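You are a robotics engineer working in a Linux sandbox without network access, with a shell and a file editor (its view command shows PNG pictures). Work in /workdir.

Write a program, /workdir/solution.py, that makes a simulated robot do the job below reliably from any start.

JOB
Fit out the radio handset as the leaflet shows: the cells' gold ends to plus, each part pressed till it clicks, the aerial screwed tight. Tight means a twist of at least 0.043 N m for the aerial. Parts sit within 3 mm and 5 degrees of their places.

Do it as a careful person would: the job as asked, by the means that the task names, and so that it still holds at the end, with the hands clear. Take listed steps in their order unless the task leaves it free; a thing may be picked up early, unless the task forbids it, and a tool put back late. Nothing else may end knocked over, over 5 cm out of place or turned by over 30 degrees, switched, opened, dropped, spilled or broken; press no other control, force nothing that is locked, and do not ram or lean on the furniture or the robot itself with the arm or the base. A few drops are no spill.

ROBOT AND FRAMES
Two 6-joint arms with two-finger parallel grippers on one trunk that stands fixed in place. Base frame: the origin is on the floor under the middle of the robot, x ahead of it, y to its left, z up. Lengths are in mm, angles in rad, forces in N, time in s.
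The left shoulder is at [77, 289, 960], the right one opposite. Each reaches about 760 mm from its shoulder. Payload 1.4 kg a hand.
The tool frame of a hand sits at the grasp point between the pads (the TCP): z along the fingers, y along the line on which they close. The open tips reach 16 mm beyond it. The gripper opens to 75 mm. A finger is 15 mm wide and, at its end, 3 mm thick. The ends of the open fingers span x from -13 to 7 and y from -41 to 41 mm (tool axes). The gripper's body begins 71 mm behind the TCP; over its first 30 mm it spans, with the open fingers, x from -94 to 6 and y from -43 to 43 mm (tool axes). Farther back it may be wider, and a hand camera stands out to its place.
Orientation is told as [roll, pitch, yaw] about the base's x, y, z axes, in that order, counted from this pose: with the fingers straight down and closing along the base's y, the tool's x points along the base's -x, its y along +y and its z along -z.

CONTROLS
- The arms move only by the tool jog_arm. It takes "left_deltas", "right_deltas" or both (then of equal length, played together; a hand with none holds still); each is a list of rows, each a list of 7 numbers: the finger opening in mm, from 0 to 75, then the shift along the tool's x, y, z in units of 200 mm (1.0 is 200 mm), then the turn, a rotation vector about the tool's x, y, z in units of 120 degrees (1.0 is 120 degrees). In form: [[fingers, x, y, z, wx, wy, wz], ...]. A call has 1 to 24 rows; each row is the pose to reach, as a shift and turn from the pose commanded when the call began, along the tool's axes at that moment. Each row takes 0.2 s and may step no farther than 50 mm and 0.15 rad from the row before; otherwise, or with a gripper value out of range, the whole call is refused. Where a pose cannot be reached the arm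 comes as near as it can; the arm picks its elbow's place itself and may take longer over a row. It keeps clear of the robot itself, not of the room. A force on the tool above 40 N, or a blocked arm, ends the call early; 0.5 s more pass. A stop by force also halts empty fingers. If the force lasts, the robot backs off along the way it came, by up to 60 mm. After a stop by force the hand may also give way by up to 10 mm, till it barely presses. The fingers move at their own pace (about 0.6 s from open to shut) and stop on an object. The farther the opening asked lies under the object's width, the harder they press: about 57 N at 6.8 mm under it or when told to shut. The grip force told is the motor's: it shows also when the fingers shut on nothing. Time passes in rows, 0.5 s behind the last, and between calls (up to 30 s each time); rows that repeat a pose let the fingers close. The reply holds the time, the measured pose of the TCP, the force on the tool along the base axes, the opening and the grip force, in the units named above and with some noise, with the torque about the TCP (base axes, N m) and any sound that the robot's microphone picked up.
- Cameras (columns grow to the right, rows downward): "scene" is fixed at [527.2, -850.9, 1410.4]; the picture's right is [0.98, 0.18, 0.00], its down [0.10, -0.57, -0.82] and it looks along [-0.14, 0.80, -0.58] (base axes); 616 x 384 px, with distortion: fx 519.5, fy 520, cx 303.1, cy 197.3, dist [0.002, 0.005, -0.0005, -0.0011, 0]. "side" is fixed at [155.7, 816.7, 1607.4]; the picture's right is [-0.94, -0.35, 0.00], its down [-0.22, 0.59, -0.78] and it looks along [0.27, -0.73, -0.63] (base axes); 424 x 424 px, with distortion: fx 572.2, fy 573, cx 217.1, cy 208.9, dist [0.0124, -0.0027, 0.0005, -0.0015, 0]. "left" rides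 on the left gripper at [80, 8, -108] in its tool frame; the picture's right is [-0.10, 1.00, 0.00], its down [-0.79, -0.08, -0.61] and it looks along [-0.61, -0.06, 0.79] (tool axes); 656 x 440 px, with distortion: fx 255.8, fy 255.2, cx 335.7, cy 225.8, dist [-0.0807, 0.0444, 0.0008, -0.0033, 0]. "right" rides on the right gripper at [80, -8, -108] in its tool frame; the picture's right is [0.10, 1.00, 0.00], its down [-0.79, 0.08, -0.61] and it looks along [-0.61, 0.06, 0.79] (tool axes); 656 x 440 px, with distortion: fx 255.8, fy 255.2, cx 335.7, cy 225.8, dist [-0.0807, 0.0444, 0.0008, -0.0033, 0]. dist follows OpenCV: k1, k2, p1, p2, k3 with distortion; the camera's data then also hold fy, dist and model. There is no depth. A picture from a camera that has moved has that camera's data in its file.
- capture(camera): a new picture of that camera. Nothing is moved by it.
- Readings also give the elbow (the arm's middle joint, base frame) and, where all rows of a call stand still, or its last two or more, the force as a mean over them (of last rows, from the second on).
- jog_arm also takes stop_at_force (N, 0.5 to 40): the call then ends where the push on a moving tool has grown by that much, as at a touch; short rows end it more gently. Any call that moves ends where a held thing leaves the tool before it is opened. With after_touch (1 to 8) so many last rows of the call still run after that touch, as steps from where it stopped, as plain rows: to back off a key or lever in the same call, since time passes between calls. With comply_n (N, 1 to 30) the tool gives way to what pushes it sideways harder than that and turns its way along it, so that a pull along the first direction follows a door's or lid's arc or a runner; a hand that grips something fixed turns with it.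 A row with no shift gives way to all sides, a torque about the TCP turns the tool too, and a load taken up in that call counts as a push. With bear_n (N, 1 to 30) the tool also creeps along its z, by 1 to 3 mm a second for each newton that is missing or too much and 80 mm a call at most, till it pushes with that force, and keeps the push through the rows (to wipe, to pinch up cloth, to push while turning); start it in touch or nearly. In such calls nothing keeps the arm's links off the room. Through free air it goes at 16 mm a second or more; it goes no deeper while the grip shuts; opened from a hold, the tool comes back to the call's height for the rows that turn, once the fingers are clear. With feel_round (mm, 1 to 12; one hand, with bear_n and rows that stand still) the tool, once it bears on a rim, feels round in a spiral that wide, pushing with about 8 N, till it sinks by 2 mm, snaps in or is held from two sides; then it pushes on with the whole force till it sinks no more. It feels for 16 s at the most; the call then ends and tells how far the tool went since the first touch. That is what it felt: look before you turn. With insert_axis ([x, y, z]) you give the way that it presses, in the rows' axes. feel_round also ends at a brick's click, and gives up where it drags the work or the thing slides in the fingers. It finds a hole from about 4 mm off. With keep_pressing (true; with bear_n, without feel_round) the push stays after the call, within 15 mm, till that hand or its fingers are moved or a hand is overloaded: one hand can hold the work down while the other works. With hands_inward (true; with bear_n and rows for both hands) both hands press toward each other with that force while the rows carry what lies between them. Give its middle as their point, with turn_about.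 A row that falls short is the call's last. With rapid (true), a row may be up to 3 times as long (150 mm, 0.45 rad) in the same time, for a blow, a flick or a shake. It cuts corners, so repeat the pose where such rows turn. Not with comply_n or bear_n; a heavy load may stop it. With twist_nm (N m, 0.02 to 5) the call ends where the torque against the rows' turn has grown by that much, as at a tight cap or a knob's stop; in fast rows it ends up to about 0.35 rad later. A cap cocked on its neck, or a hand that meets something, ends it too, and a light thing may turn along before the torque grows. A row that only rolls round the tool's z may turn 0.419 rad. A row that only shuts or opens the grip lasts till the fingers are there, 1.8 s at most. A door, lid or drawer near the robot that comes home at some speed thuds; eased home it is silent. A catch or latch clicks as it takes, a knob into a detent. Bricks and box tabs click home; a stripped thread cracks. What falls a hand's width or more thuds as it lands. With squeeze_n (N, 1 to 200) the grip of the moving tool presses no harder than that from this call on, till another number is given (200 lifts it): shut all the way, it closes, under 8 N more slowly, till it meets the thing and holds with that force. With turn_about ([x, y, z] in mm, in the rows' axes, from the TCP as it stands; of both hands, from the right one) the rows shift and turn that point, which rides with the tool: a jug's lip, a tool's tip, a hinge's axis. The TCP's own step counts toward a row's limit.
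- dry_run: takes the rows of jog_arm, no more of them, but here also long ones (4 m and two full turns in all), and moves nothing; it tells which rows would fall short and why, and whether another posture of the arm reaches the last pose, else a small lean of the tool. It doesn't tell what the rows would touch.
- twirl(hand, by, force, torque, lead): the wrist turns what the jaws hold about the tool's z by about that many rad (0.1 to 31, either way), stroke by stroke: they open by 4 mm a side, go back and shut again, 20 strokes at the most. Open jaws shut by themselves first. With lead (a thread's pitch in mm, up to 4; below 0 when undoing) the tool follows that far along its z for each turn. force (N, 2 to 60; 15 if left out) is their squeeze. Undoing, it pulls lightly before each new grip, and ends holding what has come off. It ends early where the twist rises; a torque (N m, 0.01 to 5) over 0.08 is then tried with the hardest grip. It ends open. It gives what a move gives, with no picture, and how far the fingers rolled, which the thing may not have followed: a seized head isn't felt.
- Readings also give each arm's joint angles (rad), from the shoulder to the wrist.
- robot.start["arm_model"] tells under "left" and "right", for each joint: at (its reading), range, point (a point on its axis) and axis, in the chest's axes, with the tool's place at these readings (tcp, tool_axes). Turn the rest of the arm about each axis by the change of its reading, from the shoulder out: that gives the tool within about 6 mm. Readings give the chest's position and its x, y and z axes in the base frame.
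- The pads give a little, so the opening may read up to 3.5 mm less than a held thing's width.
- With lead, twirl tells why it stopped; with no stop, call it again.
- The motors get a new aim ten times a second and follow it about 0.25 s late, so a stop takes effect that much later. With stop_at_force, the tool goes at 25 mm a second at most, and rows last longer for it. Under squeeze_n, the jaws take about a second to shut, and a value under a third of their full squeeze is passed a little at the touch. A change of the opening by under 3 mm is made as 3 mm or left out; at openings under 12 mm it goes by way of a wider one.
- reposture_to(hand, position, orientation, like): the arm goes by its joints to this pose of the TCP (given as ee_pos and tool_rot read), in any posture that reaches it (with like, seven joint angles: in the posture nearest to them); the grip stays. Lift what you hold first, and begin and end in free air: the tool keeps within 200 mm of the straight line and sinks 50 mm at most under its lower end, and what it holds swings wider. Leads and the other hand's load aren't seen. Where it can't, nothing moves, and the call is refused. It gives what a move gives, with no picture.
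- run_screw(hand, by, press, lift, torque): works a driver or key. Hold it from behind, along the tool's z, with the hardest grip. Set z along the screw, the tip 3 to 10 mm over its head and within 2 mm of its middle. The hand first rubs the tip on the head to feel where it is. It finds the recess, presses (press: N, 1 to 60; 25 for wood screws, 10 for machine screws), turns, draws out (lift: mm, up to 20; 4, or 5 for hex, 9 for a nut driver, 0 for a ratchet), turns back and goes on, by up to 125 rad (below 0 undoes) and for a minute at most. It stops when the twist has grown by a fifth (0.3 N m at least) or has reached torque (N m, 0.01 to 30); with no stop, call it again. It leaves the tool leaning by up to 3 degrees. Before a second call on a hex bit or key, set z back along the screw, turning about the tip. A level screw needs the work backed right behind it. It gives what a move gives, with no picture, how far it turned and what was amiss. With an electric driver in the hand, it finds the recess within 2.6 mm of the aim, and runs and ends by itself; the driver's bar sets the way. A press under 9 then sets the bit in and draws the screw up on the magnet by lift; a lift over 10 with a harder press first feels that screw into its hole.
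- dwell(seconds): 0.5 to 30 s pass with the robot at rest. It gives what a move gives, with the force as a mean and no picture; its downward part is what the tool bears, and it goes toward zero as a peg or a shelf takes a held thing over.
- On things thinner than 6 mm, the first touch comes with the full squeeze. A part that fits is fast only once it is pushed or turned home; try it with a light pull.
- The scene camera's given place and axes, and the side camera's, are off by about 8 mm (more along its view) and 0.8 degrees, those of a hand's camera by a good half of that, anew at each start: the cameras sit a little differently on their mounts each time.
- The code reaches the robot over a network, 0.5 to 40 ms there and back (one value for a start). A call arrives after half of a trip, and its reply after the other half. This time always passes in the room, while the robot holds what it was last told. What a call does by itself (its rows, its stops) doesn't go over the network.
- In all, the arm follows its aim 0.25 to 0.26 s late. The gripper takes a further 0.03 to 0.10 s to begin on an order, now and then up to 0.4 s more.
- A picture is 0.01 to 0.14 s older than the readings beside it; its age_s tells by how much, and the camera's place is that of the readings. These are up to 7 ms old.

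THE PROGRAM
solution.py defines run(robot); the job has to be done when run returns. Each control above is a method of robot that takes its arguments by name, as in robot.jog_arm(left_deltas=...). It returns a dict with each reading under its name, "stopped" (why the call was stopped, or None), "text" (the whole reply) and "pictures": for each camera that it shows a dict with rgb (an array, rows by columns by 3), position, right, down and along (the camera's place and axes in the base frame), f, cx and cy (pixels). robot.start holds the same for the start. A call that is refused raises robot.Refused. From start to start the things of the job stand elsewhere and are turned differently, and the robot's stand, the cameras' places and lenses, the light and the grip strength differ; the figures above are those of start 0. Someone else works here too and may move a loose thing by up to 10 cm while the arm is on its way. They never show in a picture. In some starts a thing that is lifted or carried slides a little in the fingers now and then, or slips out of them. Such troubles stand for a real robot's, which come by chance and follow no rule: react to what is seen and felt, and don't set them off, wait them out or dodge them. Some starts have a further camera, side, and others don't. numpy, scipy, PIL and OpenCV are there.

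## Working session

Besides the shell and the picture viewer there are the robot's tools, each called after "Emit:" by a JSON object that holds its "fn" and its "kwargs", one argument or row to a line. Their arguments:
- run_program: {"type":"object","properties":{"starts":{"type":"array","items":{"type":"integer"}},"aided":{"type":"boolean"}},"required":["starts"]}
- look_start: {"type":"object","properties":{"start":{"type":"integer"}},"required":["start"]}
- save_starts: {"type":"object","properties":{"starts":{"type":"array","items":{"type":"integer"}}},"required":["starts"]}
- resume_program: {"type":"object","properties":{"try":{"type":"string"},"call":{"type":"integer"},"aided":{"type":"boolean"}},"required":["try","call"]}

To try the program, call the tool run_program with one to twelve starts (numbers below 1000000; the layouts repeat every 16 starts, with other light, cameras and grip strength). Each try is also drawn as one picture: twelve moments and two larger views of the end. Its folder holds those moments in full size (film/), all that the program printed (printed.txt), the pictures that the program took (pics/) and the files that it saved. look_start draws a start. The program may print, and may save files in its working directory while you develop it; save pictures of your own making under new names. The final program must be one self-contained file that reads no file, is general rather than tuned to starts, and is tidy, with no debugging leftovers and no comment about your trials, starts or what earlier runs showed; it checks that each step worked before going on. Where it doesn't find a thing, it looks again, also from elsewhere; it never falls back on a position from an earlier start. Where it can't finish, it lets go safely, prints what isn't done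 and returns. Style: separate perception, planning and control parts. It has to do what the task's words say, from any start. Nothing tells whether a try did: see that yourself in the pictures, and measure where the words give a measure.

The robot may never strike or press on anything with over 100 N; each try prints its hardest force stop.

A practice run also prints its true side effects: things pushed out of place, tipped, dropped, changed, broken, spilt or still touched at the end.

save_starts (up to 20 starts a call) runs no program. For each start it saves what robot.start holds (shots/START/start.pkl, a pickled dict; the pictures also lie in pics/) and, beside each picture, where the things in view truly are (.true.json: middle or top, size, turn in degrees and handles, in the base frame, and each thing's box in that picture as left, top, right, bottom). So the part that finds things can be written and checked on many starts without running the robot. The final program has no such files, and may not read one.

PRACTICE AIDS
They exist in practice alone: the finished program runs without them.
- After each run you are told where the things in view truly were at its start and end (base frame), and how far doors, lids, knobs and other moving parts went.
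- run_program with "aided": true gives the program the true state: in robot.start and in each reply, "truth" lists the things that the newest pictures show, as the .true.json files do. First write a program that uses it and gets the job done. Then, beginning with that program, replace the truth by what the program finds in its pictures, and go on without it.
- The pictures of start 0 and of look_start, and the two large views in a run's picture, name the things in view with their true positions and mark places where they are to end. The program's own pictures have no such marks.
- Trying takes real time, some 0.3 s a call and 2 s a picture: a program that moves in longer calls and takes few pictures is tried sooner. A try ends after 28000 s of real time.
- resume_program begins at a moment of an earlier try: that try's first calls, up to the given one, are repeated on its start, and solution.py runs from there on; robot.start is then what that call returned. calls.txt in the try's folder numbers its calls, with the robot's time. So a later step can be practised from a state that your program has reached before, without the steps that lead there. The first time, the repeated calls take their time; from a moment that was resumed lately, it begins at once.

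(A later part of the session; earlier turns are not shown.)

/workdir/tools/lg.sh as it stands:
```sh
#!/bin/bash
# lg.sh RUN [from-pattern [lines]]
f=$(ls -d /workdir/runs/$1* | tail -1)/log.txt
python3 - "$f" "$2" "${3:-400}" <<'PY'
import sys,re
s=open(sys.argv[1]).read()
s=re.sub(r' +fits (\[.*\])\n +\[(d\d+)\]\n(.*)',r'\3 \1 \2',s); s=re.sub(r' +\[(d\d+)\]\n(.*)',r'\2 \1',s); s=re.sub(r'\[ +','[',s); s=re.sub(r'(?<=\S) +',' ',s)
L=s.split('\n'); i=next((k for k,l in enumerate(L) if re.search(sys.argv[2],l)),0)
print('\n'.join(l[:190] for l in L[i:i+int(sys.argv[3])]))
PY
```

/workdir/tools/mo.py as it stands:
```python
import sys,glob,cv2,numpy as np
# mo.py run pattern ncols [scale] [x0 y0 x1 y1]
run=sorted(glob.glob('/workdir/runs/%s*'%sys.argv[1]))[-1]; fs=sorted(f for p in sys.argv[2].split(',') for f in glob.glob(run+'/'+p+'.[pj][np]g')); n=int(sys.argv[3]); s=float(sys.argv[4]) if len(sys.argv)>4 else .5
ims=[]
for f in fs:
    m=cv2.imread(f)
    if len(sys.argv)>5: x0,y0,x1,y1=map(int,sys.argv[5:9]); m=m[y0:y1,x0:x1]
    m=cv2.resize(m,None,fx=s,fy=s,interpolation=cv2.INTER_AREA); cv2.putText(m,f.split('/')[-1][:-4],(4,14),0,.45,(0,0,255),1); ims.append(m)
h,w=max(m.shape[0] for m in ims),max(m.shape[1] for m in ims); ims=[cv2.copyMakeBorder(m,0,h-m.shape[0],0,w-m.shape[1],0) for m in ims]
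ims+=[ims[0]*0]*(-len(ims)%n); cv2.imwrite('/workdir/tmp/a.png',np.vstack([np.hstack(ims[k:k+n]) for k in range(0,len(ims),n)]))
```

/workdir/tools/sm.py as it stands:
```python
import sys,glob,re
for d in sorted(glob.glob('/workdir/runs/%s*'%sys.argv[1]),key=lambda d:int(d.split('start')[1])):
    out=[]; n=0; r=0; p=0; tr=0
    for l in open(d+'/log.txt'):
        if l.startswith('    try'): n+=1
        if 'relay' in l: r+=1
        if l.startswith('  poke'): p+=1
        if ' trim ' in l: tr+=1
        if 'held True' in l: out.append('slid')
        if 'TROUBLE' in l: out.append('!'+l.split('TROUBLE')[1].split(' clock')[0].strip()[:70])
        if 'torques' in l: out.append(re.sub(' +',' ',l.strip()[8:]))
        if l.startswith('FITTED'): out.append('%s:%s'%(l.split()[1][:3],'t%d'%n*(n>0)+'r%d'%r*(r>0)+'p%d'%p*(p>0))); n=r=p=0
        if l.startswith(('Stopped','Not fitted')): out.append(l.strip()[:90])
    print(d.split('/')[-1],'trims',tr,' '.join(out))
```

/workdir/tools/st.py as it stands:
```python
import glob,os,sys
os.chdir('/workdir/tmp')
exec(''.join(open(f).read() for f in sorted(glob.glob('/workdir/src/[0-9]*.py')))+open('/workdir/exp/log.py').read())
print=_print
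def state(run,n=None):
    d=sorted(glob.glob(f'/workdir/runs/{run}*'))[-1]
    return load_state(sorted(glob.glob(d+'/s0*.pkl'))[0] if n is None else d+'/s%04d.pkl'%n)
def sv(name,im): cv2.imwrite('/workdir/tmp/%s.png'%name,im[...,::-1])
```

Emit:
{"fn": "run_program", "kwargs": {
  "starts": [0,6,11,12,13,14,15]
}}

```text
start 0: the program ran to its end; ended at 1692 s after 867 calls; force stops 1, the hardest at 40 N; side effects: fighter was pushed out of place; hs cell1 is still touched; picture: runs/041_start0/film.png
truly, at the start (base frame, mm): radio handset middle [512.0, -40.0, 767.0], turned -15.0 degrees; green cell middle [528.0, -178.0, 747.0], turned 19.0 degrees; green cell middle [544.0, -258.0, 747.0], turned -81.0 degrees; cell cover middle [456.0, 128.0, 752.0], turned 62.0 degrees; crystal middle [372.0, -50.0, 744.0], turned 130.0 degrees; red stick knob middle [329.0, 32.0, 750.0], turned 69.0 degrees; blue stick knob middle [362.0, 156.0, 750.0], turned 93.0 degrees; aerial middle [482.0, -198.0, 798.0], turned -77.0 degrees; yellow two-by-two sloped brick middle [405.0, -465.0, 752.0], turned 87.0 degrees; black two-by-two sloped brick middle [405.0, -375.0, 752.0], turned 94.0 degrees; red two-by-two sloped brick middle [480.0, -465.0, 752.0], turned 92.0 degrees; toy wheel middle [485.0, -561.0, 754.0], turned to 0.0 degrees (shut 0.0, open 360.0); black two-by-two sloped brick middle [480.0, -375.0, 752.0], turned 97.0 degrees; dark grey wheeled base middle [525.0, -610.0, 758.0], turned -90.0 degrees; grey two-by-four building plate middle [555.0, -465.0, 745.0], turned -82.0 degrees; toy wheel middle [565.0, -561.0, 754.0], turned to 0.0 degrees (shut 0.0, open 360.0)
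truly, at the end (base frame, mm): radio handset middle [482.0, -207.0, 767.0], turned 1.0 degrees; green cell middle [482.0, -213.0, 781.0], turned 2.0 degrees; green cell middle [314.0, -311.0, 1077.0], turned 1.0 degrees; cell cover middle [456.0, 128.0, 752.0], turned 62.0 degrees; crystal middle [362.0, -34.0, 744.0], turned 83.0 degrees; red stick knob middle [329.0, 32.0, 750.0], turned 69.0 degrees; blue stick knob middle [362.0, 156.0, 750.0], turned 93.0 degrees; aerial middle [386.0, -380.0, 755.0], turned -78.0 degrees; cell holder middle [401.0, -340.0, 750.0], turned -132.0 degrees; black two-by-two sloped brick middle [382.0, -405.0, 752.0], turned 98.0 degrees; yellow two-by-two sloped brick middle [405.0, -465.0, 752.0], turned 87.0 degrees; black two-by-two sloped brick middle [468.0, -416.0, 752.0], turned 160.0 degrees; red two-by-two sloped brick middle [480.0, -465.0, 752.0], turned 92.0 degrees; red two-by-two sloped brick middle [568.0, -382.0, 752.0], turned -105.0 degrees; grey two-by-four building plate middle [555.0, -465.0, 745.0], turned -82.0 degrees
truly, parts that move: toy wheel turns from 0 (shut) to 360 (open) degrees: 0 at the start, 0 to 0 on the way, 0 at the end; toy wheel turns from 0 (shut) to 360 (open) degrees: 0 at the start, 0 to 0 on the way, 0 at the end; toy wheel turns from 0 (shut) to 360 (open) degrees: 0 at the start, 0 to 0 on the way, 0 at the end
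  TROUBLE the right arm stopped: stopped in row 8 (right hand): the held thing left the tool; the commanded pose is now the measured one clock 192.2
  look round 0
  TROUBLE the right arm stopped: stopped in row 4 (right hand): the force on the tool passed its limit at 40 N (the readings are from after the stop); the commanded pose is now the measured one clock 387.2
  TROUBLE: takes it out again
  TROUBLE the first cell is not where it was clock 519.9
  look round 1
  TROUBLE: takes it out again
  TROUBLE the first cell is not where it was clock 971.0
  look round 2
  TROUBLE: takes it out again
  TROUBLE the first cell is not where it was clock 1430.3
  look round 3
Stopped: the first cell is not where it was
Not fitted: first cell, second cell, cover, crystal, red knob, blue knob, aerial

start 6: the program ran to its end; ended at 1282 s after 594 calls; force stops 0; side effects: none; picture: runs/041_start6/film.png
truly, at the start (base frame, mm): radio handset middle [530.0, 129.0, 767.0], turned 90.0 degrees; green cell middle [696.0, -34.0, 747.0], turned -13.0 degrees; green cell middle [519.0, -234.0, 747.0], turned 137.0 degrees; cell cover middle [680.0, 84.0, 752.0], turned 71.0 degrees; crystal middle [442.0, 65.0, 744.0], turned -10.0 degrees; red stick knob middle [435.0, 198.0, 750.0], turned 172.0 degrees; blue stick knob middle [491.0, -165.0, 750.0], turned 108.0 degrees; aerial middle [591.0, -49.0, 798.0], turned -81.0 degrees; cell holder middle [539.0, -57.0, 750.0], turned -81.0 degrees; black two-by-two sloped brick middle [505.0, -325.0, 752.0], turned 94.0 degrees; black two-by-two sloped brick middle [580.0, -325.0, 752.0], turned 97.0 degrees; yellow two-by-two sloped brick middle [505.0, -415.0, 752.0], turned 87.0 degrees
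truly, at the end (base frame, mm): radio handset middle [530.0, 130.0, 767.0], turned 90.0 degrees; green cell middle [696.0, -34.0, 747.0], turned -13.0 degrees; green cell middle [536.0, 130.0, 781.0], turned 90.0 degrees; cell cover middle [680.0, 84.0, 752.0], turned 71.0 degrees; crystal middle [442.0, 65.0, 744.0], turned -10.0 degrees; red stick knob middle [435.0, 198.0, 750.0], turned 172.0 degrees; blue stick knob middle [491.0, -165.0, 750.0], turned 108.0 degrees; aerial middle [591.0, -49.0, 798.0], turned -81.0 degrees; black two-by-two sloped brick middle [505.0, -325.0, 752.0], turned 94.0 degrees; yellow two-by-two sloped brick middle [505.0, -415.0, 752.0], turned 87.0 degrees; black two-by-two sloped brick middle [580.0, -325.0, 752.0], turned 97.0 degrees; red two-by-two sloped brick middle [580.0, -415.0, 752.0], turned 92.0 degrees
truly, parts that move: toy wheel turns from 0 (shut) to 360 (open) degrees: 0 at the start, 0 to 0 on the way, 0 at the end
  TROUBLE the second cell cannot be gripped where it lies clock 279.4
  look round 0
  TROUBLE the second cell cannot be gripped where it lies clock 328.0
  look round 1
  TROUBLE the second cell cannot be gripped where it lies clock 480.3
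  look round 2
  TROUBLE the second cell cannot be gripped where it lies clock 633.3
  look round 3
  TROUBLE the second cell cannot be gripped where it lies clock 789.6
  look round 4
  TROUBLE the second cell cannot be gripped where it lies clock 943.9
  look round 5
  TROUBLE the second cell cannot be gripped where it lies clock 1101.2
  look round 6
  TROUBLE the second cell cannot be gripped where it lies clock 1256.8
  look round 7
Stopped: the second cell cannot be gripped where it lies
Not fitted: second cell, cover, crystal, red knob, blue knob, aerial

start 11: the program ran to its end; ended at 987 s after 480 calls; force stops 0; side effects: none; picture: runs/041_start11/film.png
truly, at the start (base frame, mm): radio handset middle [441.0, 97.0, 767.0], turned 179.0 degrees; green cell middle [506.0, -156.0, 747.0], turned 157.0 degrees; green cell middle [360.0, 11.0, 747.0], turned 141.0 degrees; cell cover middle [573.0, 220.0, 752.0], turned -74.0 degrees; crystal middle [496.0, 194.0, 744.0], turned -125.0 degrees; red stick knob middle [579.0, 89.0, 750.0], turned 128.0 degrees; blue stick knob middle [341.0, -54.0, 750.0], turned 119.0 degrees; aerial middle [546.0, -112.0, 798.0], turned -117.0 degrees; cell holder middle [500.0, -88.0, 750.0], turned -117.0 degrees; black two-by-two sloped brick middle [405.0, -275.0, 752.0], turned 94.0 degrees; black two-by-two sloped brick middle [480.0, -275.0, 752.0], turned 97.0 degrees; yellow two-by-two sloped brick middle [405.0, -365.0, 752.0], turned 87.0 degrees; red two-by-two sloped brick middle [555.0, -275.0, 752.0], turned -90.0 degrees; red two-by-two sloped brick middle [480.0, -365.0, 752.0], turned 92.0 degrees
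truly, at the end (base frame, mm): radio handset middle [441.0, 97.0, 767.0], turned 179.0 degrees; green cell middle [441.0, 133.0, 781.0], turned 178.0 degrees; green cell middle [441.0, 103.0, 781.0], turned 179.0 degrees; cell cover middle [441.0, 118.0, 782.0], turned -1.0 degrees; crystal middle [480.0, 55.0, 782.0], turned -1.0 degrees; red stick knob middle [501.0, 103.0, 794.0], turned 152.0 degrees; blue stick knob middle [381.0, 106.0, 794.0], turned 175.0 degrees; aerial middle [440.0, 57.0, 825.0], turned -46.0 degrees; black two-by-two sloped brick middle [405.0, -275.0, 752.0], turned 94.0 degrees; yellow two-by-two sloped brick middle [405.0, -365.0, 752.0], turned 87.0 degrees; black two-by-two sloped brick middle [480.0, -275.0, 752.0], turned 97.0 degrees; red two-by-two sloped brick middle [480.0, -365.0, 752.0], turned 92.0 degrees; toy wheel middle [485.0, -461.0, 754.0], turned to 0.0 degrees (shut 0.0, open 360.0); red two-by-two sloped brick middle [555.0, -275.0, 752.0], turned -90.0 degrees; grey two-by-four building plate middle [555.0, -365.0, 745.0], turned -82.0 degrees; dark grey wheeled base middle [525.0, -510.0, 758.0], turned -90.0 degrees
truly, parts that move: toy wheel turns from 0 (shut) to 360 (open) degrees: 0 at the start, 0 to 0 on the way, 0 at the end
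The handset is fitted out.

start 12: the program ran to its end; ended at 865 s after 516 calls; force stops 0; side effects: none; picture: runs/041_start12/film.png
truly, at the start (base frame, mm): radio handset middle [345.0, 84.0, 767.0], turned -147.0 degrees; green cell middle [466.0, -96.0, 747.0], turned 112.0 degrees; green cell middle [300.0, -202.0, 747.0], turned -60.0 degrees; cell cover middle [521.0, 26.0, 752.0], turned -53.0 degrees; crystal middle [551.0, 187.0, 744.0], turned -166.0 degrees; red stick knob middle [538.0, 143.0, 750.0], turned 30.0 degrees; blue stick knob middle [620.0, 81.0, 750.0], turned 153.0 degrees; aerial middle [293.0, -89.0, 798.0], turned -137.0 degrees; cell holder middle [257.0, -51.0, 750.0], turned -137.0 degrees; black two-by-two sloped brick middle [180.0, -216.0, 752.0], turned 52.0 degrees; red two-by-two sloped brick middle [233.0, -269.0, 752.0], turned -135.0 degrees; leaflet middle [614.0, -150.0, 873.0], turned -137.0 degrees
truly, at the end (base frame, mm): radio handset middle [346.0, 81.0, 767.0], turned -147.0 degrees; green cell middle [326.0, 112.0, 781.0], turned -147.0 degrees; green cell middle [342.0, 86.0, 781.0], turned -147.0 degrees; cell cover middle [334.0, 99.0, 782.0], turned 33.0 degrees; crystal middle [333.0, 101.0, 805.0], turned 43.0 degrees; red stick knob middle [538.0, 143.0, 750.0], turned 30.0 degrees; blue stick knob middle [620.0, 81.0, 750.0], turned 153.0 degrees; aerial middle [293.0, -89.0, 798.0], turned -137.0 degrees; red two-by-two sloped brick middle [233.0, -269.0, 752.0], turned -135.0 degrees; grey two-by-four building plate middle [170.0, -332.0, 745.0], turned -127.0 degrees; black two-by-two sloped brick middle [180.0, -216.0, 752.0], turned 52.0 degrees; leaflet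 middle [201.0, -568.0, 873.0], turned -135.0 degrees; red two-by-two sloped brick middle [117.0, -279.0, 752.0], turned 47.0 degrees; black two-by-two sloped brick middle [127.0, -163.0, 752.0], turned 49.0 degrees; leaflet middle [614.0, -150.0, 873.0], turned -137.0 degrees; cell holder middle [257.0, -51.0, 750.0], turned -137.0 degrees
truly, parts that move: toy wheel turns from 0 (shut) to 360 (open) degrees: 0 at the start, 0 to 0 on the way, 0 at the end
Stopped: the crystal did not go home
Not fitted: crystal, red knob, blue knob, aerial

start 13: the program ran to its end; ended at 1064 s after 566 calls; force stops 0; side effects: none; picture: runs/041_start13/film.png
truly, at the start (base frame, mm): radio handset middle [455.0, 110.0, 767.0], turned -90.0 degrees; green cell middle [595.0, -16.0, 747.0], turned 80.0 degrees; green cell middle [382.0, -3.0, 747.0], turned -161.0 degrees; cell cover middle [575.0, 86.0, 752.0], turned -170.0 degrees; crystal middle [347.0, 275.0, 744.0], turned 98.0 degrees; red stick knob middle [498.0, 254.0, 750.0], turned -41.0 degrees; blue stick knob middle [342.0, 68.0, 750.0], turned -90.0 degrees; aerial middle [514.0, -124.0, 798.0], turned -112.0 degrees; yellow two-by-two sloped brick middle [405.0, -315.0, 752.0], turned 87.0 degrees; toy wheel middle [485.0, -411.0, 754.0], turned to 0.0 degrees (shut 0.0, open 360.0); red two-by-two sloped brick middle [480.0, -315.0, 752.0], turned 92.0 degrees; black two-by-two sloped brick middle [405.0, -225.0, 752.0], turned 94.0 degrees; toy wheel middle [485.0, -509.0, 754.0], turned to 0.0 degrees (shut 0.0, open 360.0); dark grey wheeled base middle [525.0, -460.0, 758.0], turned -90.0 degrees; black two-by-two sloped brick middle [480.0, -225.0, 752.0], turned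 97.0 degrees; toy wheel middle [565.0, -411.0, 754.0], turned to 0.0 degrees (shut 0.0, open 360.0)
truly, at the end (base frame, mm): radio handset middle [454.0, 111.0, 767.0], turned -90.0 degrees; green cell middle [418.0, 111.0, 782.0], turned -91.0 degrees; green cell middle [448.0, 111.0, 782.0], turned -91.0 degrees; cell cover middle [433.0, 111.0, 782.0], turned 90.0 degrees; crystal middle [495.0, 151.0, 782.0], turned 89.0 degrees; red stick knob middle [446.0, 171.0, 794.0], turned -57.0 degrees; blue stick knob middle [446.0, 51.0, 794.0], turned -123.0 degrees; aerial middle [494.0, 111.0, 827.0], turned -125.0 degrees; yellow two-by-two sloped brick middle [405.0, -315.0, 752.0], turned 87.0 degrees; black two-by-two sloped brick middle [405.0, -225.0, 752.0], turned 94.0 degrees; red two-by-two sloped brick middle [480.0, -315.0, 752.0], turned 92.0 degrees; black two-by-two sloped brick middle [480.0, -225.0, 752.0], turned 97.0 degrees; toy wheel middle [485.0, -411.0, 754.0], turned to 0.0 degrees (shut 0.0, open 360.0); dark grey wheeled base middle [525.0, -460.0, 758.0], turned -90.0 degrees; grey two-by-four building plate middle [555.0, -315.0, 745.0], turned -82.0 degrees; toy wheel middle [485.0, -509.0, 754.0], turned to 0.0 degrees (shut 0.0, open 360.0)
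truly, parts that move: toy wheel turns from 0 (shut) to 360 (open) degrees: 0 at the start, 0 to 0 on the way, 0 at the end; toy wheel turns from 0 (shut) to 360 (open) degrees: 0 at the start, 0 to 0 on the way, 0 at the end; toy wheel turns from 0 (shut) to 360 (open) degrees: 0 at the start, 0 to 0 on the way, 0 at the end; toy wheel turns from 0 (shut) to 360 (open) degrees: 0 at the start, 0 to 0 on the way, 0 at the end
  TROUBLE the handset is not where it was clock 746.4
  look round 0
  TROUBLE the left arm stopped: out of reach clock 877.4
  TROUBLE the left arm stopped: out of reach clock 935.4
  TROUBLE the left arm stopped: out of reach clock 995.8
  TROUBLE the left arm stopped: out of reach clock 1053.2
Stopped: the left arm stopped: out of reach
Not fitted: aerial

start 14: the program ran to its end; ended at 1840 s after 921 calls; force stops 0; side effects: none; picture: runs/041_start14/film.png
truly, at the start (base frame, mm): radio handset middle [469.0, 9.0, 767.0], turned -80.0 degrees; green cell middle [621.0, -68.0, 747.0], turned 102.0 degrees; green cell middle [625.0, -181.0, 747.0], turned -158.0 degrees; cell cover middle [602.0, 96.0, 752.0], turned 102.0 degrees; crystal middle [368.0, 63.0, 744.0], turned -11.0 degrees; red stick knob middle [533.0, 244.0, 750.0], turned 14.0 degrees; blue stick knob middle [445.0, 133.0, 750.0], turned -122.0 degrees; aerial middle [518.0, -165.0, 798.0], turned -92.0 degrees; cell holder middle [466.0, -163.0, 750.0], turned -92.0 degrees; black two-by-two sloped brick middle [455.0, -325.0, 752.0], turned 94.0 degrees; black two-by-two sloped brick middle [530.0, -325.0, 752.0], turned 97.0 degrees; yellow two-by-two sloped brick middle [455.0, -415.0, 752.0], turned 87.0 degrees; red two-by-two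 sloped brick middle [605.0, -325.0, 752.0], turned -90.0 degrees; red two-by-two sloped brick middle [530.0, -415.0, 752.0], turned 92.0 degrees
truly, at the end (base frame, mm): radio handset middle [468.0, 10.0, 767.0], turned -79.0 degrees; green cell middle [433.0, 3.0, 781.0], turned -77.0 degrees; green cell middle [462.0, 8.0, 782.0], turned -80.0 degrees; cell cover middle [448.0, 5.0, 782.0], turned 101.0 degrees; crystal middle [501.0, 57.0, 782.0], turned -79.0 degrees; red stick knob middle [449.0, 67.0, 794.0], turned 49.0 degrees; blue stick knob middle [472.0, -51.0, 794.0], turned -102.0 degrees; aerial middle [508.0, 17.0, 825.0], turned -14.0 degrees; black two-by-two sloped brick middle [455.0, -325.0, 752.0], turned 94.0 degrees; yellow two-by-two sloped brick middle [455.0, -415.0, 752.0], turned 87.0 degrees; black two-by-two sloped brick middle [530.0, -325.0, 752.0], turned 97.0 degrees; cell holder middle [464.0, -163.0, 750.0], turned -92.0 degrees; red two-by-two sloped brick middle [530.0, -415.0, 752.0], turned 92.0 degrees; toy wheel middle [535.0, -511.0, 754.0], turned to 0.0 degrees (shut 0.0, open 360.0); red two-by-two sloped brick middle [605.0, -325.0, 752.0], turned -90.0 degrees
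truly, parts that move: toy wheel turns from 0 (shut) to 360 (open) degrees: 0 at the start, 0 to 0 on the way, 0 at the end
  TROUBLE the first cell is not where it was clock 169.9
  look round 0
  TROUBLE a pose is out of reach clock 382.1
  TROUBLE a pose is out of reach clock 533.0
  TROUBLE the cover is not where it was clock 545.0
  look round 0
  TROUBLE the cover is not where it was clock 618.5
  look round 1
  TROUBLE a pose is out of reach clock 789.5
  TROUBLE the handset is not where it was clock 1283.3
  look round 0
  TROUBLE the left arm stopped: out of reach clock 1590.7
  TROUBLE the left arm stopped: out of reach clock 1653.8
  TROUBLE the left arm stopped: out of reach clock 1750.5
  TROUBLE the left arm stopped: out of reach clock 1827.8
Stopped: the left arm stopped: out of reach
Not fitted: aerial

start 15: the program ran to its end; ended at 864 s after 459 calls; force stops 0; side effects: none; picture: runs/041_start15/film.png
truly, at the start (base frame, mm): radio handset middle [540.0, 68.0, 767.0], turned 171.0 degrees; green cell middle [400.0, -134.0, 747.0], turned 150.0 degrees; green cell middle [623.0, -112.0, 747.0], turned -175.0 degrees; cell cover middle [537.0, 215.0, 752.0], turned 58.0 degrees; crystal middle [448.0, 199.0, 744.0], turned 170.0 degrees; red stick knob middle [392.0, 268.0, 750.0], turned -140.0 degrees; blue stick knob middle [406.0, 185.0, 750.0], turned 175.0 degrees; aerial middle [506.0, -57.0, 798.0], turned -79.0 degrees; yellow two-by-two sloped brick middle [455.0, -315.0, 752.0], turned 87.0 degrees; toy wheel middle [535.0, -411.0, 754.0], turned to 0.0 degrees (shut 0.0, open 360.0); black two-by-two sloped brick middle [455.0, -225.0, 752.0], turned 94.0 degrees; toy wheel middle [535.0, -509.0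, 754.0], turned to 0.0 degrees (shut 0.0, open 360.0); red two-by-two sloped brick middle [530.0, -315.0, 752.0], turned 92.0 degrees; dark grey wheeled base middle [575.0, -460.0, 758.0], turned -90.0 degrees; black two-by-two sloped brick middle [530.0, -225.0, 752.0], turned 97.0 degrees; toy wheel middle [615.0, -411.0, 754.0], turned to 0.0 degrees (shut 0.0, open 360.0)
truly, at the end (base frame, mm): radio handset middle [539.0, 68.0, 767.0], turned 172.0 degrees; green cell middle [544.0, 103.0, 781.0], turned 172.0 degrees; cell cover middle [542.0, 88.0, 782.0], turned -8.0 degrees; crystal middle [573.0, 21.0, 782.0], turned 172.0 degrees; red stick knob middle [487.0, 195.0, 750.0], turned -119.0 degrees; blue stick knob middle [406.0, 185.0, 750.0], turned 175.0 degrees; aerial middle [506.0, -57.0, 798.0], turned -80.0 degrees; yellow two-by-two sloped brick middle [455.0, -315.0, 752.0], turned 87.0 degrees; black two-by-two sloped brick middle [455.0, -225.0, 752.0], turned 94.0 degrees; red two-by-two sloped brick middle [530.0, -315.0, 752.0], turned 92.0 degrees; black two-by-two sloped brick middle [530.0, -225.0, 752.0], turned 97.0 degrees; toy wheel middle [535.0, -411.0, 754.0], turned to 0.0 degrees (shut 0.0, open 360.0); dark grey wheeled base middle [575.0, -460.0, 758.0], turned -90.0 degrees; cell holder middle [455.0, -66.0, 750.0], turned -80.0 degrees; toy wheel middle [535.0, -509.0, 754.0], turned to 0.0 degrees (shut 0.0, open 360.0); grey two-by-four building plate middle [605.0, -315.0, 745.0], turned -82.0 degrees
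truly, parts that move: toy wheel turns from 0 (shut) to 360 (open) degrees: 0 at the start, 0 to 0 on the way, 0 at the end; toy wheel turns from 0 (shut) to 360 (open) degrees: 0 at the start, 0 to 0 on the way, 0 at the end; toy wheel turns from 0 (shut) to 360 (open) degrees: 0 at the start, 0 to 0 on the way, 0 at the end; toy wheel turns from 0 (shut) to 360 (open) degrees: 0 at the start, 0 to 0 on the way, 0 at the end
  TROUBLE the handset is not where it was clock 618.9
  look round 0
  TROUBLE the handset is not where it was clock 647.6
  look round 1
  TROUBLE the handset is not where it was clock 676.1
  look round 2
  TROUBLE the handset is not where it was clock 706.9
  look round 3
  TROUBLE the handset is not where it was clock 740.4
  look round 4
  TROUBLE the handset is not where it was clock 774.4
  look round 5
  TROUBLE the handset is not where it was clock 808.1
  look round 6
  TROUBLE the handset is not where it was clock 841.6
  look round 7
Stopped: the handset is not where it was
Not fitted: red knob, blue knob, aerial
```

```bash
cd /workdir && python3 tools/sm.py 041 | cut -c1-420; tools/lg.sh 041_start0 calibrated 150 | grep -v 'held False\| trim ' | cut -c1-170 | head -110
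```

```text
041_start0 trims 62 !the right arm stopped: stopped in row 8 (right hand): the held thing l !the right arm stopped: stopped in row 4 (right hand): the force on the !: takes it out again slid !the first cell is not where it was slid !: takes it out again !the first cell is not where it was !: takes it out again !the first cell is not where it was Stopped: the first cell is not where it was Not fitted: first cell, seco
041_start6 trims 4 fir:r1p1 !the second cell cannot be gripped where it lies !the second cell cannot be gripped where it lies !the second cell cannot be gripped where it lies !the second cell cannot be gripped where it lies !the second cell cannot be gripped where it lies !the second cell cannot be gripped where it lies !the second cell cannot be gripped where it lies !the second cell cannot be gripped where it lies 
041_start11 trims 43 fir:p1 sec:p1 cov:t1 cry:t1r2 red:t1 blu:t1 [ 40 60 90 80 50 80 60 40 70 50 70 100 180 170 120] aer:t1
041_start12 trims 13 fir:p1 sec:p1 cov:t2 Stopped: the crystal did not go home Not fitted: crystal, red knob, blue knob, aerial
041_start13 trims 53 fir:p1 sec:r1p1 cov:t1 cry:t1r2 red:t1 blu:t4 !the handset is not where it was !the left arm stopped: out of reach !the left arm stopped: out of reach !the left arm stopped: out of reach !the left arm stopped: out of reach Stopped: the left arm stopped: out of reach Not fitted: aerial
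041_start14 trims 66 !the first cell is not where it was fir:p2 !a pose is out of reach sec:r1p1 !a pose is out of reach !the cover is not where it was !the cover is not where it was !a pose is out of reach cov:t1 cry:t1r2 red:t1 blu:t6 !the handset is not where it was !the left arm stopped: out of reach !the left arm stopped: out of reach !the left arm stopped: out of reach !the left arm stopped: out of reach Stoppe
041_start15 trims 32 fir:p1 sec:p1 cov:t1 cry:t3r2 !the handset is not where it was !the handset is not where it was !the handset is not where it was !the handset is not where it was !the handset is not where it was !the handset is not where it was !the handset is not where it was !the handset is not where it was Stopped: the handset is not where it was Not fitted: red knob, blue knob, aerial
calibrated 17 misfit 0.86 [521.8 -42.4 736.2] -15.687308753922768 [True, True]
  found cell [([552.0, -260.0, 743.0], 0.87), ([536.0, -181.0, 743.0], 0.74)]
  found cover [([467.0, 126.0, 747.0], 1.0)]
  found crystal [([382.0, -51.0, 740.0], 0.99)]
  found red knob [([339.0, 30.0, 746.0], 1.0)]
  found blue knob [([373.0, 155.0, 746.0], 0.99)]
  found aerial [([491.0, -200.0, 794.0], 0.96)]
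  @74 
  take first cell right cost 1.9 lean 7 skew 0.0 opening 34 [535.6 -180.6 742.9]
      path gaps 40 20 30 | 20
    part None d001
      path gaps 27 24 27 | 24
    part [2.3 -1.9 0.1 -0.0 0.1 -0.1] d002
      path gaps 26 25 29 | 25
    part None d003
    width 12.9 of 14.0 [-1.0 -0.7 -0.9 0.2 0.0 -0.0]
   STOP [[276, 1147, 918, 976, 1614, -82], [269, 1117, 894, 1005, 1607, -78], [269, 1106, 885, 1025, 1607, -78], [269, 1097, 875, 1043, 1607, -78], [268, 1090, 866, 1059,
  TROUBLE the right arm stopped: stopped in row 8 (right hand): the held thing left the tool; the commanded pose is now the measured one clock 192.2
  @91 
  look round 0
      path gaps 40 22 40 | 22
      path gaps 40 40 40 | 40
      path gaps 40 40 40 | 40
  found cell [([553.0, -259.0, 743.0], 0.7), ([536.0, -181.0, 742.0], 0.67)]
  found cover [([468.0, 127.0, 747.0], 0.98)]
  found crystal [([382.0, -51.0, 740.0], 0.98)]
  found red knob [([340.0, 31.0, 746.0], 1.0)]
  found blue knob [([373.0, 154.0, 746.0], 1.0)]
  found aerial [([491.0, -200.0, 794.0], 0.9)]
  @120 
      path gaps 40 40 40 | 40
  take first cell right cost 2.1 lean 4 skew 0.0 opening 34 [535.7 -181.3 742.3]
      path gaps 40 20 32 | 39
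    part [-2.8 0.7 1.6 0.0 -0.1 -0.4] d004
    part [-0.9 0.5 1.6 0.0 -0.1 -0.0] d005
    part [-0.5 -0.5 1.0 0.0 -0.1 -0.3] d006
    width 12.9 of 14.0 [0.8 1.1 1.4 -0.1 0.3 -0.1]
  @135 
  deliver first cell seat lean 28 [517.4 -47.1 791.5]
      path gaps 5 5 34 | 5
    handset moved [-1.4 -1.4 0.2 -0.3 0.0 -0.1]
    handset moved [-0.4 0.1 -0.2 0.0 0.0 0.0]
    in -1 [3.7 1.3 6.1 0.3 0.1 0.1] [0.7 -0.3 2.0] w 12.9 
    3.5 [0.3 0.4 0.3 0.4 -0.6 -0.5] [6.8 3.8 -0.1] w 12.9 
    -2.0 [0.7 -0.3 -1.1 0.3 -0.8 -0.6] [5.7 2.0 1.3] w 12.9 
  @148 
  poke first cell right 0.0 lean 22
      path gaps 18 18 35 | 18
      path gaps 36 35 35 | 35
    handset moved [-0.3 0.3 0.2 -0.0 -0.1 -0.1]
    8 [1.7 0.6 4.3] [-1.1 -1.1 5.5] 
    14 [1.0 -1.8 1.3] [2.2 0.8 13.1] 
    20 [-0.0 -2.4 -0.0] [0.1 1.7 20.0] 
    25 [-2.3 -3.9 -3.5] [0.4 0.7 24.6] 
    30 [-3.5 -6.0 -9.1] [2.1 0.5 29.7] 
  @172 
  poke first cell right 17.0 lean 22
      path gaps 30 30 35 | 30
      path gaps 35 35 35 | 35
    handset moved [0.5 0.2 -0.3 -0.1 -0.3 0.1]
    8 [0.9 0.3 2.7] [-1.0 -1.4 5.2] 
    14 [-0.4 0.6 1.3] [-1.4 -0.8 12.3] 
   STOP [[536, 1195, 916, 1005, 1845, 750], [537, 1208, 923, 1011, 1841, 750], [537, 1221, 931, 1016, 1837, 750], [537, 1221, 931, 1016, 1837, 750]] [535.7 1093.8 854.8 9
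  TROUBLE the right arm stopped: stopped in row 4 (right hand): the force on the tool passed its limit at 40 N (the readings are from after the stop); the commanded pose 
  @196 
  poke first cell right -17.0 lean 15
      path gaps 35 34 35 | 34
      path gaps 27 27 35 | 27
    handset moved [-0.2 -0.0 0.5 0.2 0.3 -0.0]
    8 [-0.5 0.1 0.6] [2.7 0.8 7.4] 
    14 [-1.0 -0.4 -0.9] [-1.0 -1.5 11.5] 
    20 [-2.1 -0.5 -2.1] [-3.9 -3.0 20.7] 
    25 [-4.7 -2.0 -4.7] [1.8 0.4 24.6] 
    30 [-6.3 -3.8 -10.8] [1.6 -0.3 27.6] 
  @213 
  poke first cell right 0.0 lean 22
      path gaps 25 25 35 | 25
      path gaps 27 27 35 | 27
    handset moved [0.4 -1.2 0.1 -0.2 -0.1 -0.2]
    8 [-0.3 -0.2 -1.6] [1.2 0.9 7.0] 
    14 [-1.1 -0.7 -2.8] [-0.4 -1.1 12.4] 
    20 [-2.5 -0.7 -3.9] [-0.5 -1.5 19.1] 
    25 [-3.7 -3.0 -6.6] [-2.5 -1.4 24.5] 
  @238 
  TROUBLE: takes it out again
  @238 
  take first cell right cost 2.3 lean 30 skew 0.0 opening 34 [519.1 -49.3 782.3]
      path gaps 25 25 29 | 25
    part None d010
      path gaps 21 21 37 | 21
    part None d011
      path gaps 37 37 38 | 37
    part None d012
      path gaps 32 28 29 | 28
    part None d013
    width 12.7 of 14.0 [-0.1 -0.3 1.1 -0.1 -0.1 0.2]
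    held True [2.5 0.0 4.4] [0.0 0.7 0.0] w 12.7 [0.0, 0.8, 0.8, 0.8] d014
  @251 
  deliver first cell relay lean 31 [476.8 -296.8 756.9]
      path gaps -1 -1 25 | 21
  @262 
  take first cell right cost 1.6 lean 8 skew 0.0 opening 34 [514.3 -296.4 743.2]
      path gaps 40 30 30 | 30
    part None d016
      path gaps 32 32 36 | 32
    part None d017
      path gaps 35 24 24 | 24
    part None d018
      path gaps 26 26 30 | 26
  TROUBLE the first cell is not where it was clock 519.9
```

View /workdir/runs/041_start0/film.png

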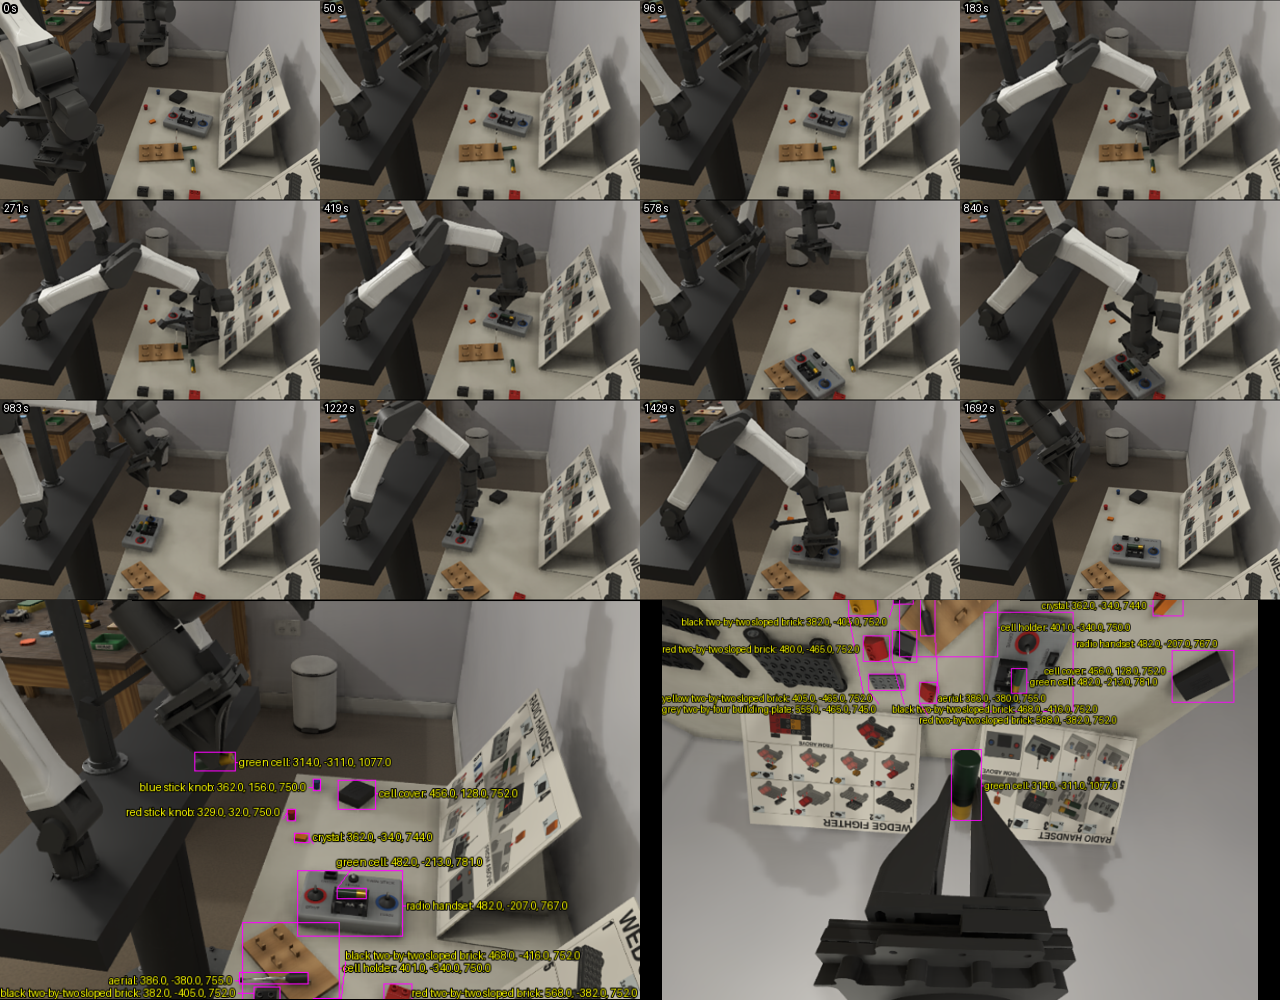

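```bash
cd /workdir && grep STOP runs/041_start0/log.txt | cut -c1-400; sed -n '160,200p' runs/041_start0/calls.txt | cut -c1-200; cat > tmp/t1.py <<'EOF'
exec(open('/workdir/tools/st.py').read())
for n in (135,148,172,196,213,238):
    b=state('041_start0',n); print(n,b.arm.clicks,b.arm.reply.get('heard'))
EOF
python3 tmp/t1.py; python3 tools/mo.py 041_start0 'd00[1-7]*' 4 0.7 350 150 1000 750
```

```text
   STOP [[276, 1147, 918, 976, 1614, -82], [269, 1117, 894, 1005, 1607, -78], [269, 1106, 885, 1025, 1607, -78], [269, 1097, 875, 1043, 1607, -78], [268, 1090, 866, 1059, 1607, -78], [268, 1085, 859, 1072, 1607, -78], [268, 1082, 854, 1080, 1607, -78], [268, 1082, 854, 1080, 1607, -78]] [ 271.0 1123.4  872.0 1062.9 1607.6  -74.1] {}
   STOP [[536, 1195, 916, 1005, 1845, 750], [537, 1208, 923, 1011, 1841, 750], [537, 1221, 931, 1016, 1837, 750], [537, 1221, 931, 1016, 1837, 750]] [ 535.7 1093.8  854.8  943.4 1871.2  751.1] {}
160 332.3 s jog_arm
161 334.8 s jog_arm
162 337.3 s jog_arm
163 338.9 s jog_arm
164 339.8 s jog_arm
165 340.7 s jog_arm
166 342.0 s jog_arm
167 343.4 s jog_arm
168 344.7 s jog_arm
169 346.0 s jog_arm
170 347.3 s jog_arm
171 349.2 s jog_arm
172 351.4 s jog_arm
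173 353.0 s jog_arm
174 354.3 s jog_arm
175 354.4 s capture
176 356.1 s jog_arm
177 358.6 s jog_arm
178 361.2 s jog_arm
179 363.7 s jog_arm
180 364.6 s jog_arm
181 367.1 s jog_arm
182 369.6 s jog_arm
183 372.2 s jog_arm
184 374.7 s jog_arm
185 377.2 s jog_arm
186 379.8 s jog_arm
187 381.3 s jog_arm
188 382.2 s jog_arm
189 383.1 s jog_arm
190 384.4 s jog_arm
191 385.8 s jog_arm
192 387.2 s jog_arm
193 388.3 s jog_arm
194 389.4 s jog_arm
195 390.1 s reposture_to
196 392.5 s jog_arm
197 394.1 s jog_arm
198 395.4 s jog_arm
199 395.5 s capture
200 397.2 s jog_arm
135 0 None
148 0 None
172 0 None
196 1 None
213 1 None
238 1 None
```

View /workdir/tmp/a.png

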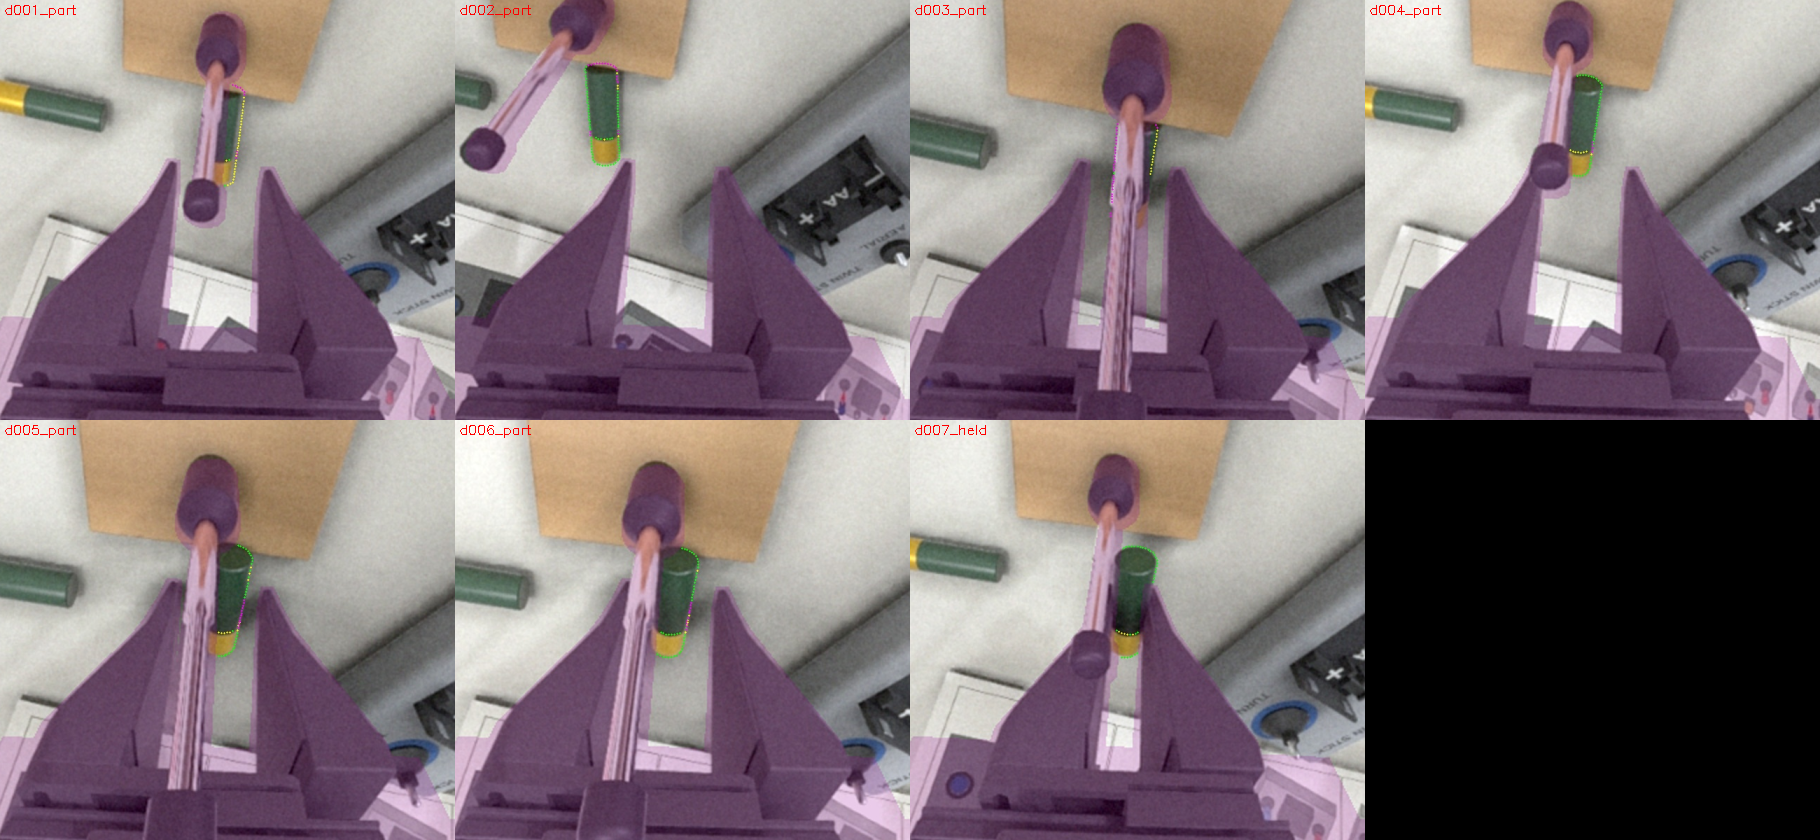

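```bash
cd /workdir && tail -8 runs/041_start0/log.txt | cut -c1-150; tools/lg.sh 041_start12 'FITTED cover' 70 | grep -v 'held False\| trim \|path' | cut -c1-170 | head -40; echo ----; grep -h -B2 STOP runs/041_start1[34]/log.txt | cut -c1-1200 | head -4;  grep -h 'screw' runs/041_start1[34]/log.txt; grep -h -o "\]\] .*" runs/041_start1[34]/log.txt | cut -c1-250
```

```text
    part [-0.3 -0.7 -0.3 -0.1 -0.0 -0.2]
    width 13.1 of 14.0 [-1.4  2.0  1.6 -0.2  0.3 -0.7]
      fits [1.0, 0.84, 0.84, 0.84]
      [d068]
    held False [-0.4 -0.0 -0.7] [0.0 1.2 0.1] w 12.7
Stopped: the first cell is not where it was
      path gaps 40 40 40 | 40
Not fitted: first cell, second cell, cover, crystal, red knob, blue knob, aerial
FITTED cover clock 398.7
  @199 
  take crystal left cost 10.9 lean 30 skew 0.0 opening 36 [534.6 199.3 745.8]
    part [2.4 -1.5 -0.2 0.1 -0.0 -0.1] d019
    part [-0.5 -0.7 0.1 0.1 0.0 0.5] d020
    width 14.8 of 16.0 [-0.8 2.4 -1.0 -0.1 -0.3 0.7]
  @210 
  deliver crystal relay lean -59 [318.3 121.7 819.9]
  @219 
  take crystal left cost 1.1 lean 8 skew 0.0 opening 36 [317.7 106.6 806.5]
    part None d023
    part [0.5 0.3 -0.1 -0.0 0.0 0.8] d024
    part None d025
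    width 14.8 of 16.0 [-0.2 0.9 1.2 -0.0 0.1 -0.2]
  @231 
  deliver crystal relay lean 7 [318.1 107.8 822.5]
  @239 
  take crystal left cost 1.1 lean 8 skew 0.0 opening 36 [319.3 106.9 806.5]
    part [1.5 -0.1 -0.0 -0.0 -0.0 1.4] d028
    part None d029
    width 14.8 of 16.0 [0.8 0.5 0.1 0.1 0.1 -0.0]
  @247 
  deliver crystal relay lean 6 [318.2 107.9 824.3]
  @253 
  take crystal left cost 1.1 lean 8 skew 0.0 opening 36 [318.5 108.0 806.5]
    part [0.8 0.3 -0.1 -0.0 -0.0 0.3] d032
    part [-0.9 0.0 -0.1 0.0 -0.0 0.9] d033
    width 14.8 of 16.0 [-0.7 1.5 1.2 0.2 0.1 0.8]
  @261 
  deliver crystal relay lean 6 [318.8 107.1 822.9]
  @270 
  take crystal left cost 1.1 lean 8 skew 0.0 opening 36 [318.4 107.2 806.5]
    part [0.9 -0.5 -0.0 -0.0 -0.0 1.2] d036
    part None d037
    width 14.8 of 16.0 [-0.7 -0.7 0.1 -0.0 -0.0 0.1]
  @278 
  deliver crystal relay lean 6 [319.1 106.5 824.6]
  @284 
  take crystal left cost 1.1 lean 8 skew 0.0 opening 36 [318.1 107.8 806.5]
    part [0.2 0.1 -0.0 -0.0 -0.0 0.3] d040
----
    handset moved [ 0.1 -0.1  0.0 -0.0 -0.0 -0.1]
    stroke 3 w 13.9 turned -97.3 [-10.0 -10.0  50.0] [-5.9  1.7  4.4] q [90.5 29.4] lag [ -9  44  -1  32  -1 -17] off [ 0.8  0.6 15.3] 
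   STOP [[329, 746, 1579, 544, 1157, -956], [329, 746, 1579, 544, 1157, -956], [329, 746, 1579, 544, 1157, -956]] [ 339.8  700.4 1578.7  513.0 1158.3 -939.6] {'left hand out of reach, approached as far as the arm can': "row 1 (row 1: the arm can't take that pose from this posture; short by 0.0 mm and 0.07 rad)"}
--
  screw left angle 97 lean 28
  screw left angle 97 lean 28
  screw left angle 97 lean 28
  screw left angle 97 lean 28
  screw left angle 97 lean 28
  screw left angle 97 lean 28
  screw left angle 97 lean 28
  screw left angle 97 lean 28
]] [ 339.8  700.4 1578.7  513.0 1158.3 -939.6] {'left hand out of reach, approached as far as the arm can': "row 1 (row 1: the arm can't take that pose from this posture; short by 0.0 mm and 0.07 rad)"}
]] [ 338.9  691.4 1599.8  489.0 1161.8 -936.9] {'left hand out of reach, approached as far as the arm can': "row 1 (row 1: the arm can't take that pose from this posture; short by 0.0 mm and 0.07 rad)"}
]] [ 340.7  689.2 1594.5  494.9 1161.2 -930.8] {'left hand out of reach, approached as far as the arm can': "row 1 (row 1: the arm can't take that pose from this posture; short by 0.0 mm and 0.07 rad)"}
]] [ 342.1  691.7 1588.5  502.8 1164.6 -932.6] {'left hand out of reach, approached as far as the arm can': "row 1 (row 1: the arm can't take that pose from this posture; short by 0.0 mm and 0.07 rad)"}
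]] [ 497.3  851.9 1312.2  550.0 1149.7 -783.5] {'left hand out of reach, approached as far as the arm can': "row 1 (row 1: the arm can't take that pose from this posture; short by 0.0 mm and 0.087 rad)"}
]] [ 500.8  851.1 1310.8  544.7 1149.4 -775.9] {'left hand out of reach, approached as far as the arm can': "row 1 (row 1: the arm can't take that pose from this posture; short by 0.0 mm and 0.087 rad)"}
]] [ 499.0  846.3 1321.6  533.3 1148.3 -772.0] {'left hand out of reach, approached as far as the arm can': "row 1 (row 1: the arm can't take that pose from this posture; short by 0.0 mm and 0.087 rad)"}
]] [ 497.2  843.8 1325.9  533.1 1149.8 -770.3] {'left hand out of reach, approached as far as the arm can': "row 1 (row 1: the arm can't take that pose from this posture; short by 0.0 mm and 0.087 rad)"}
```

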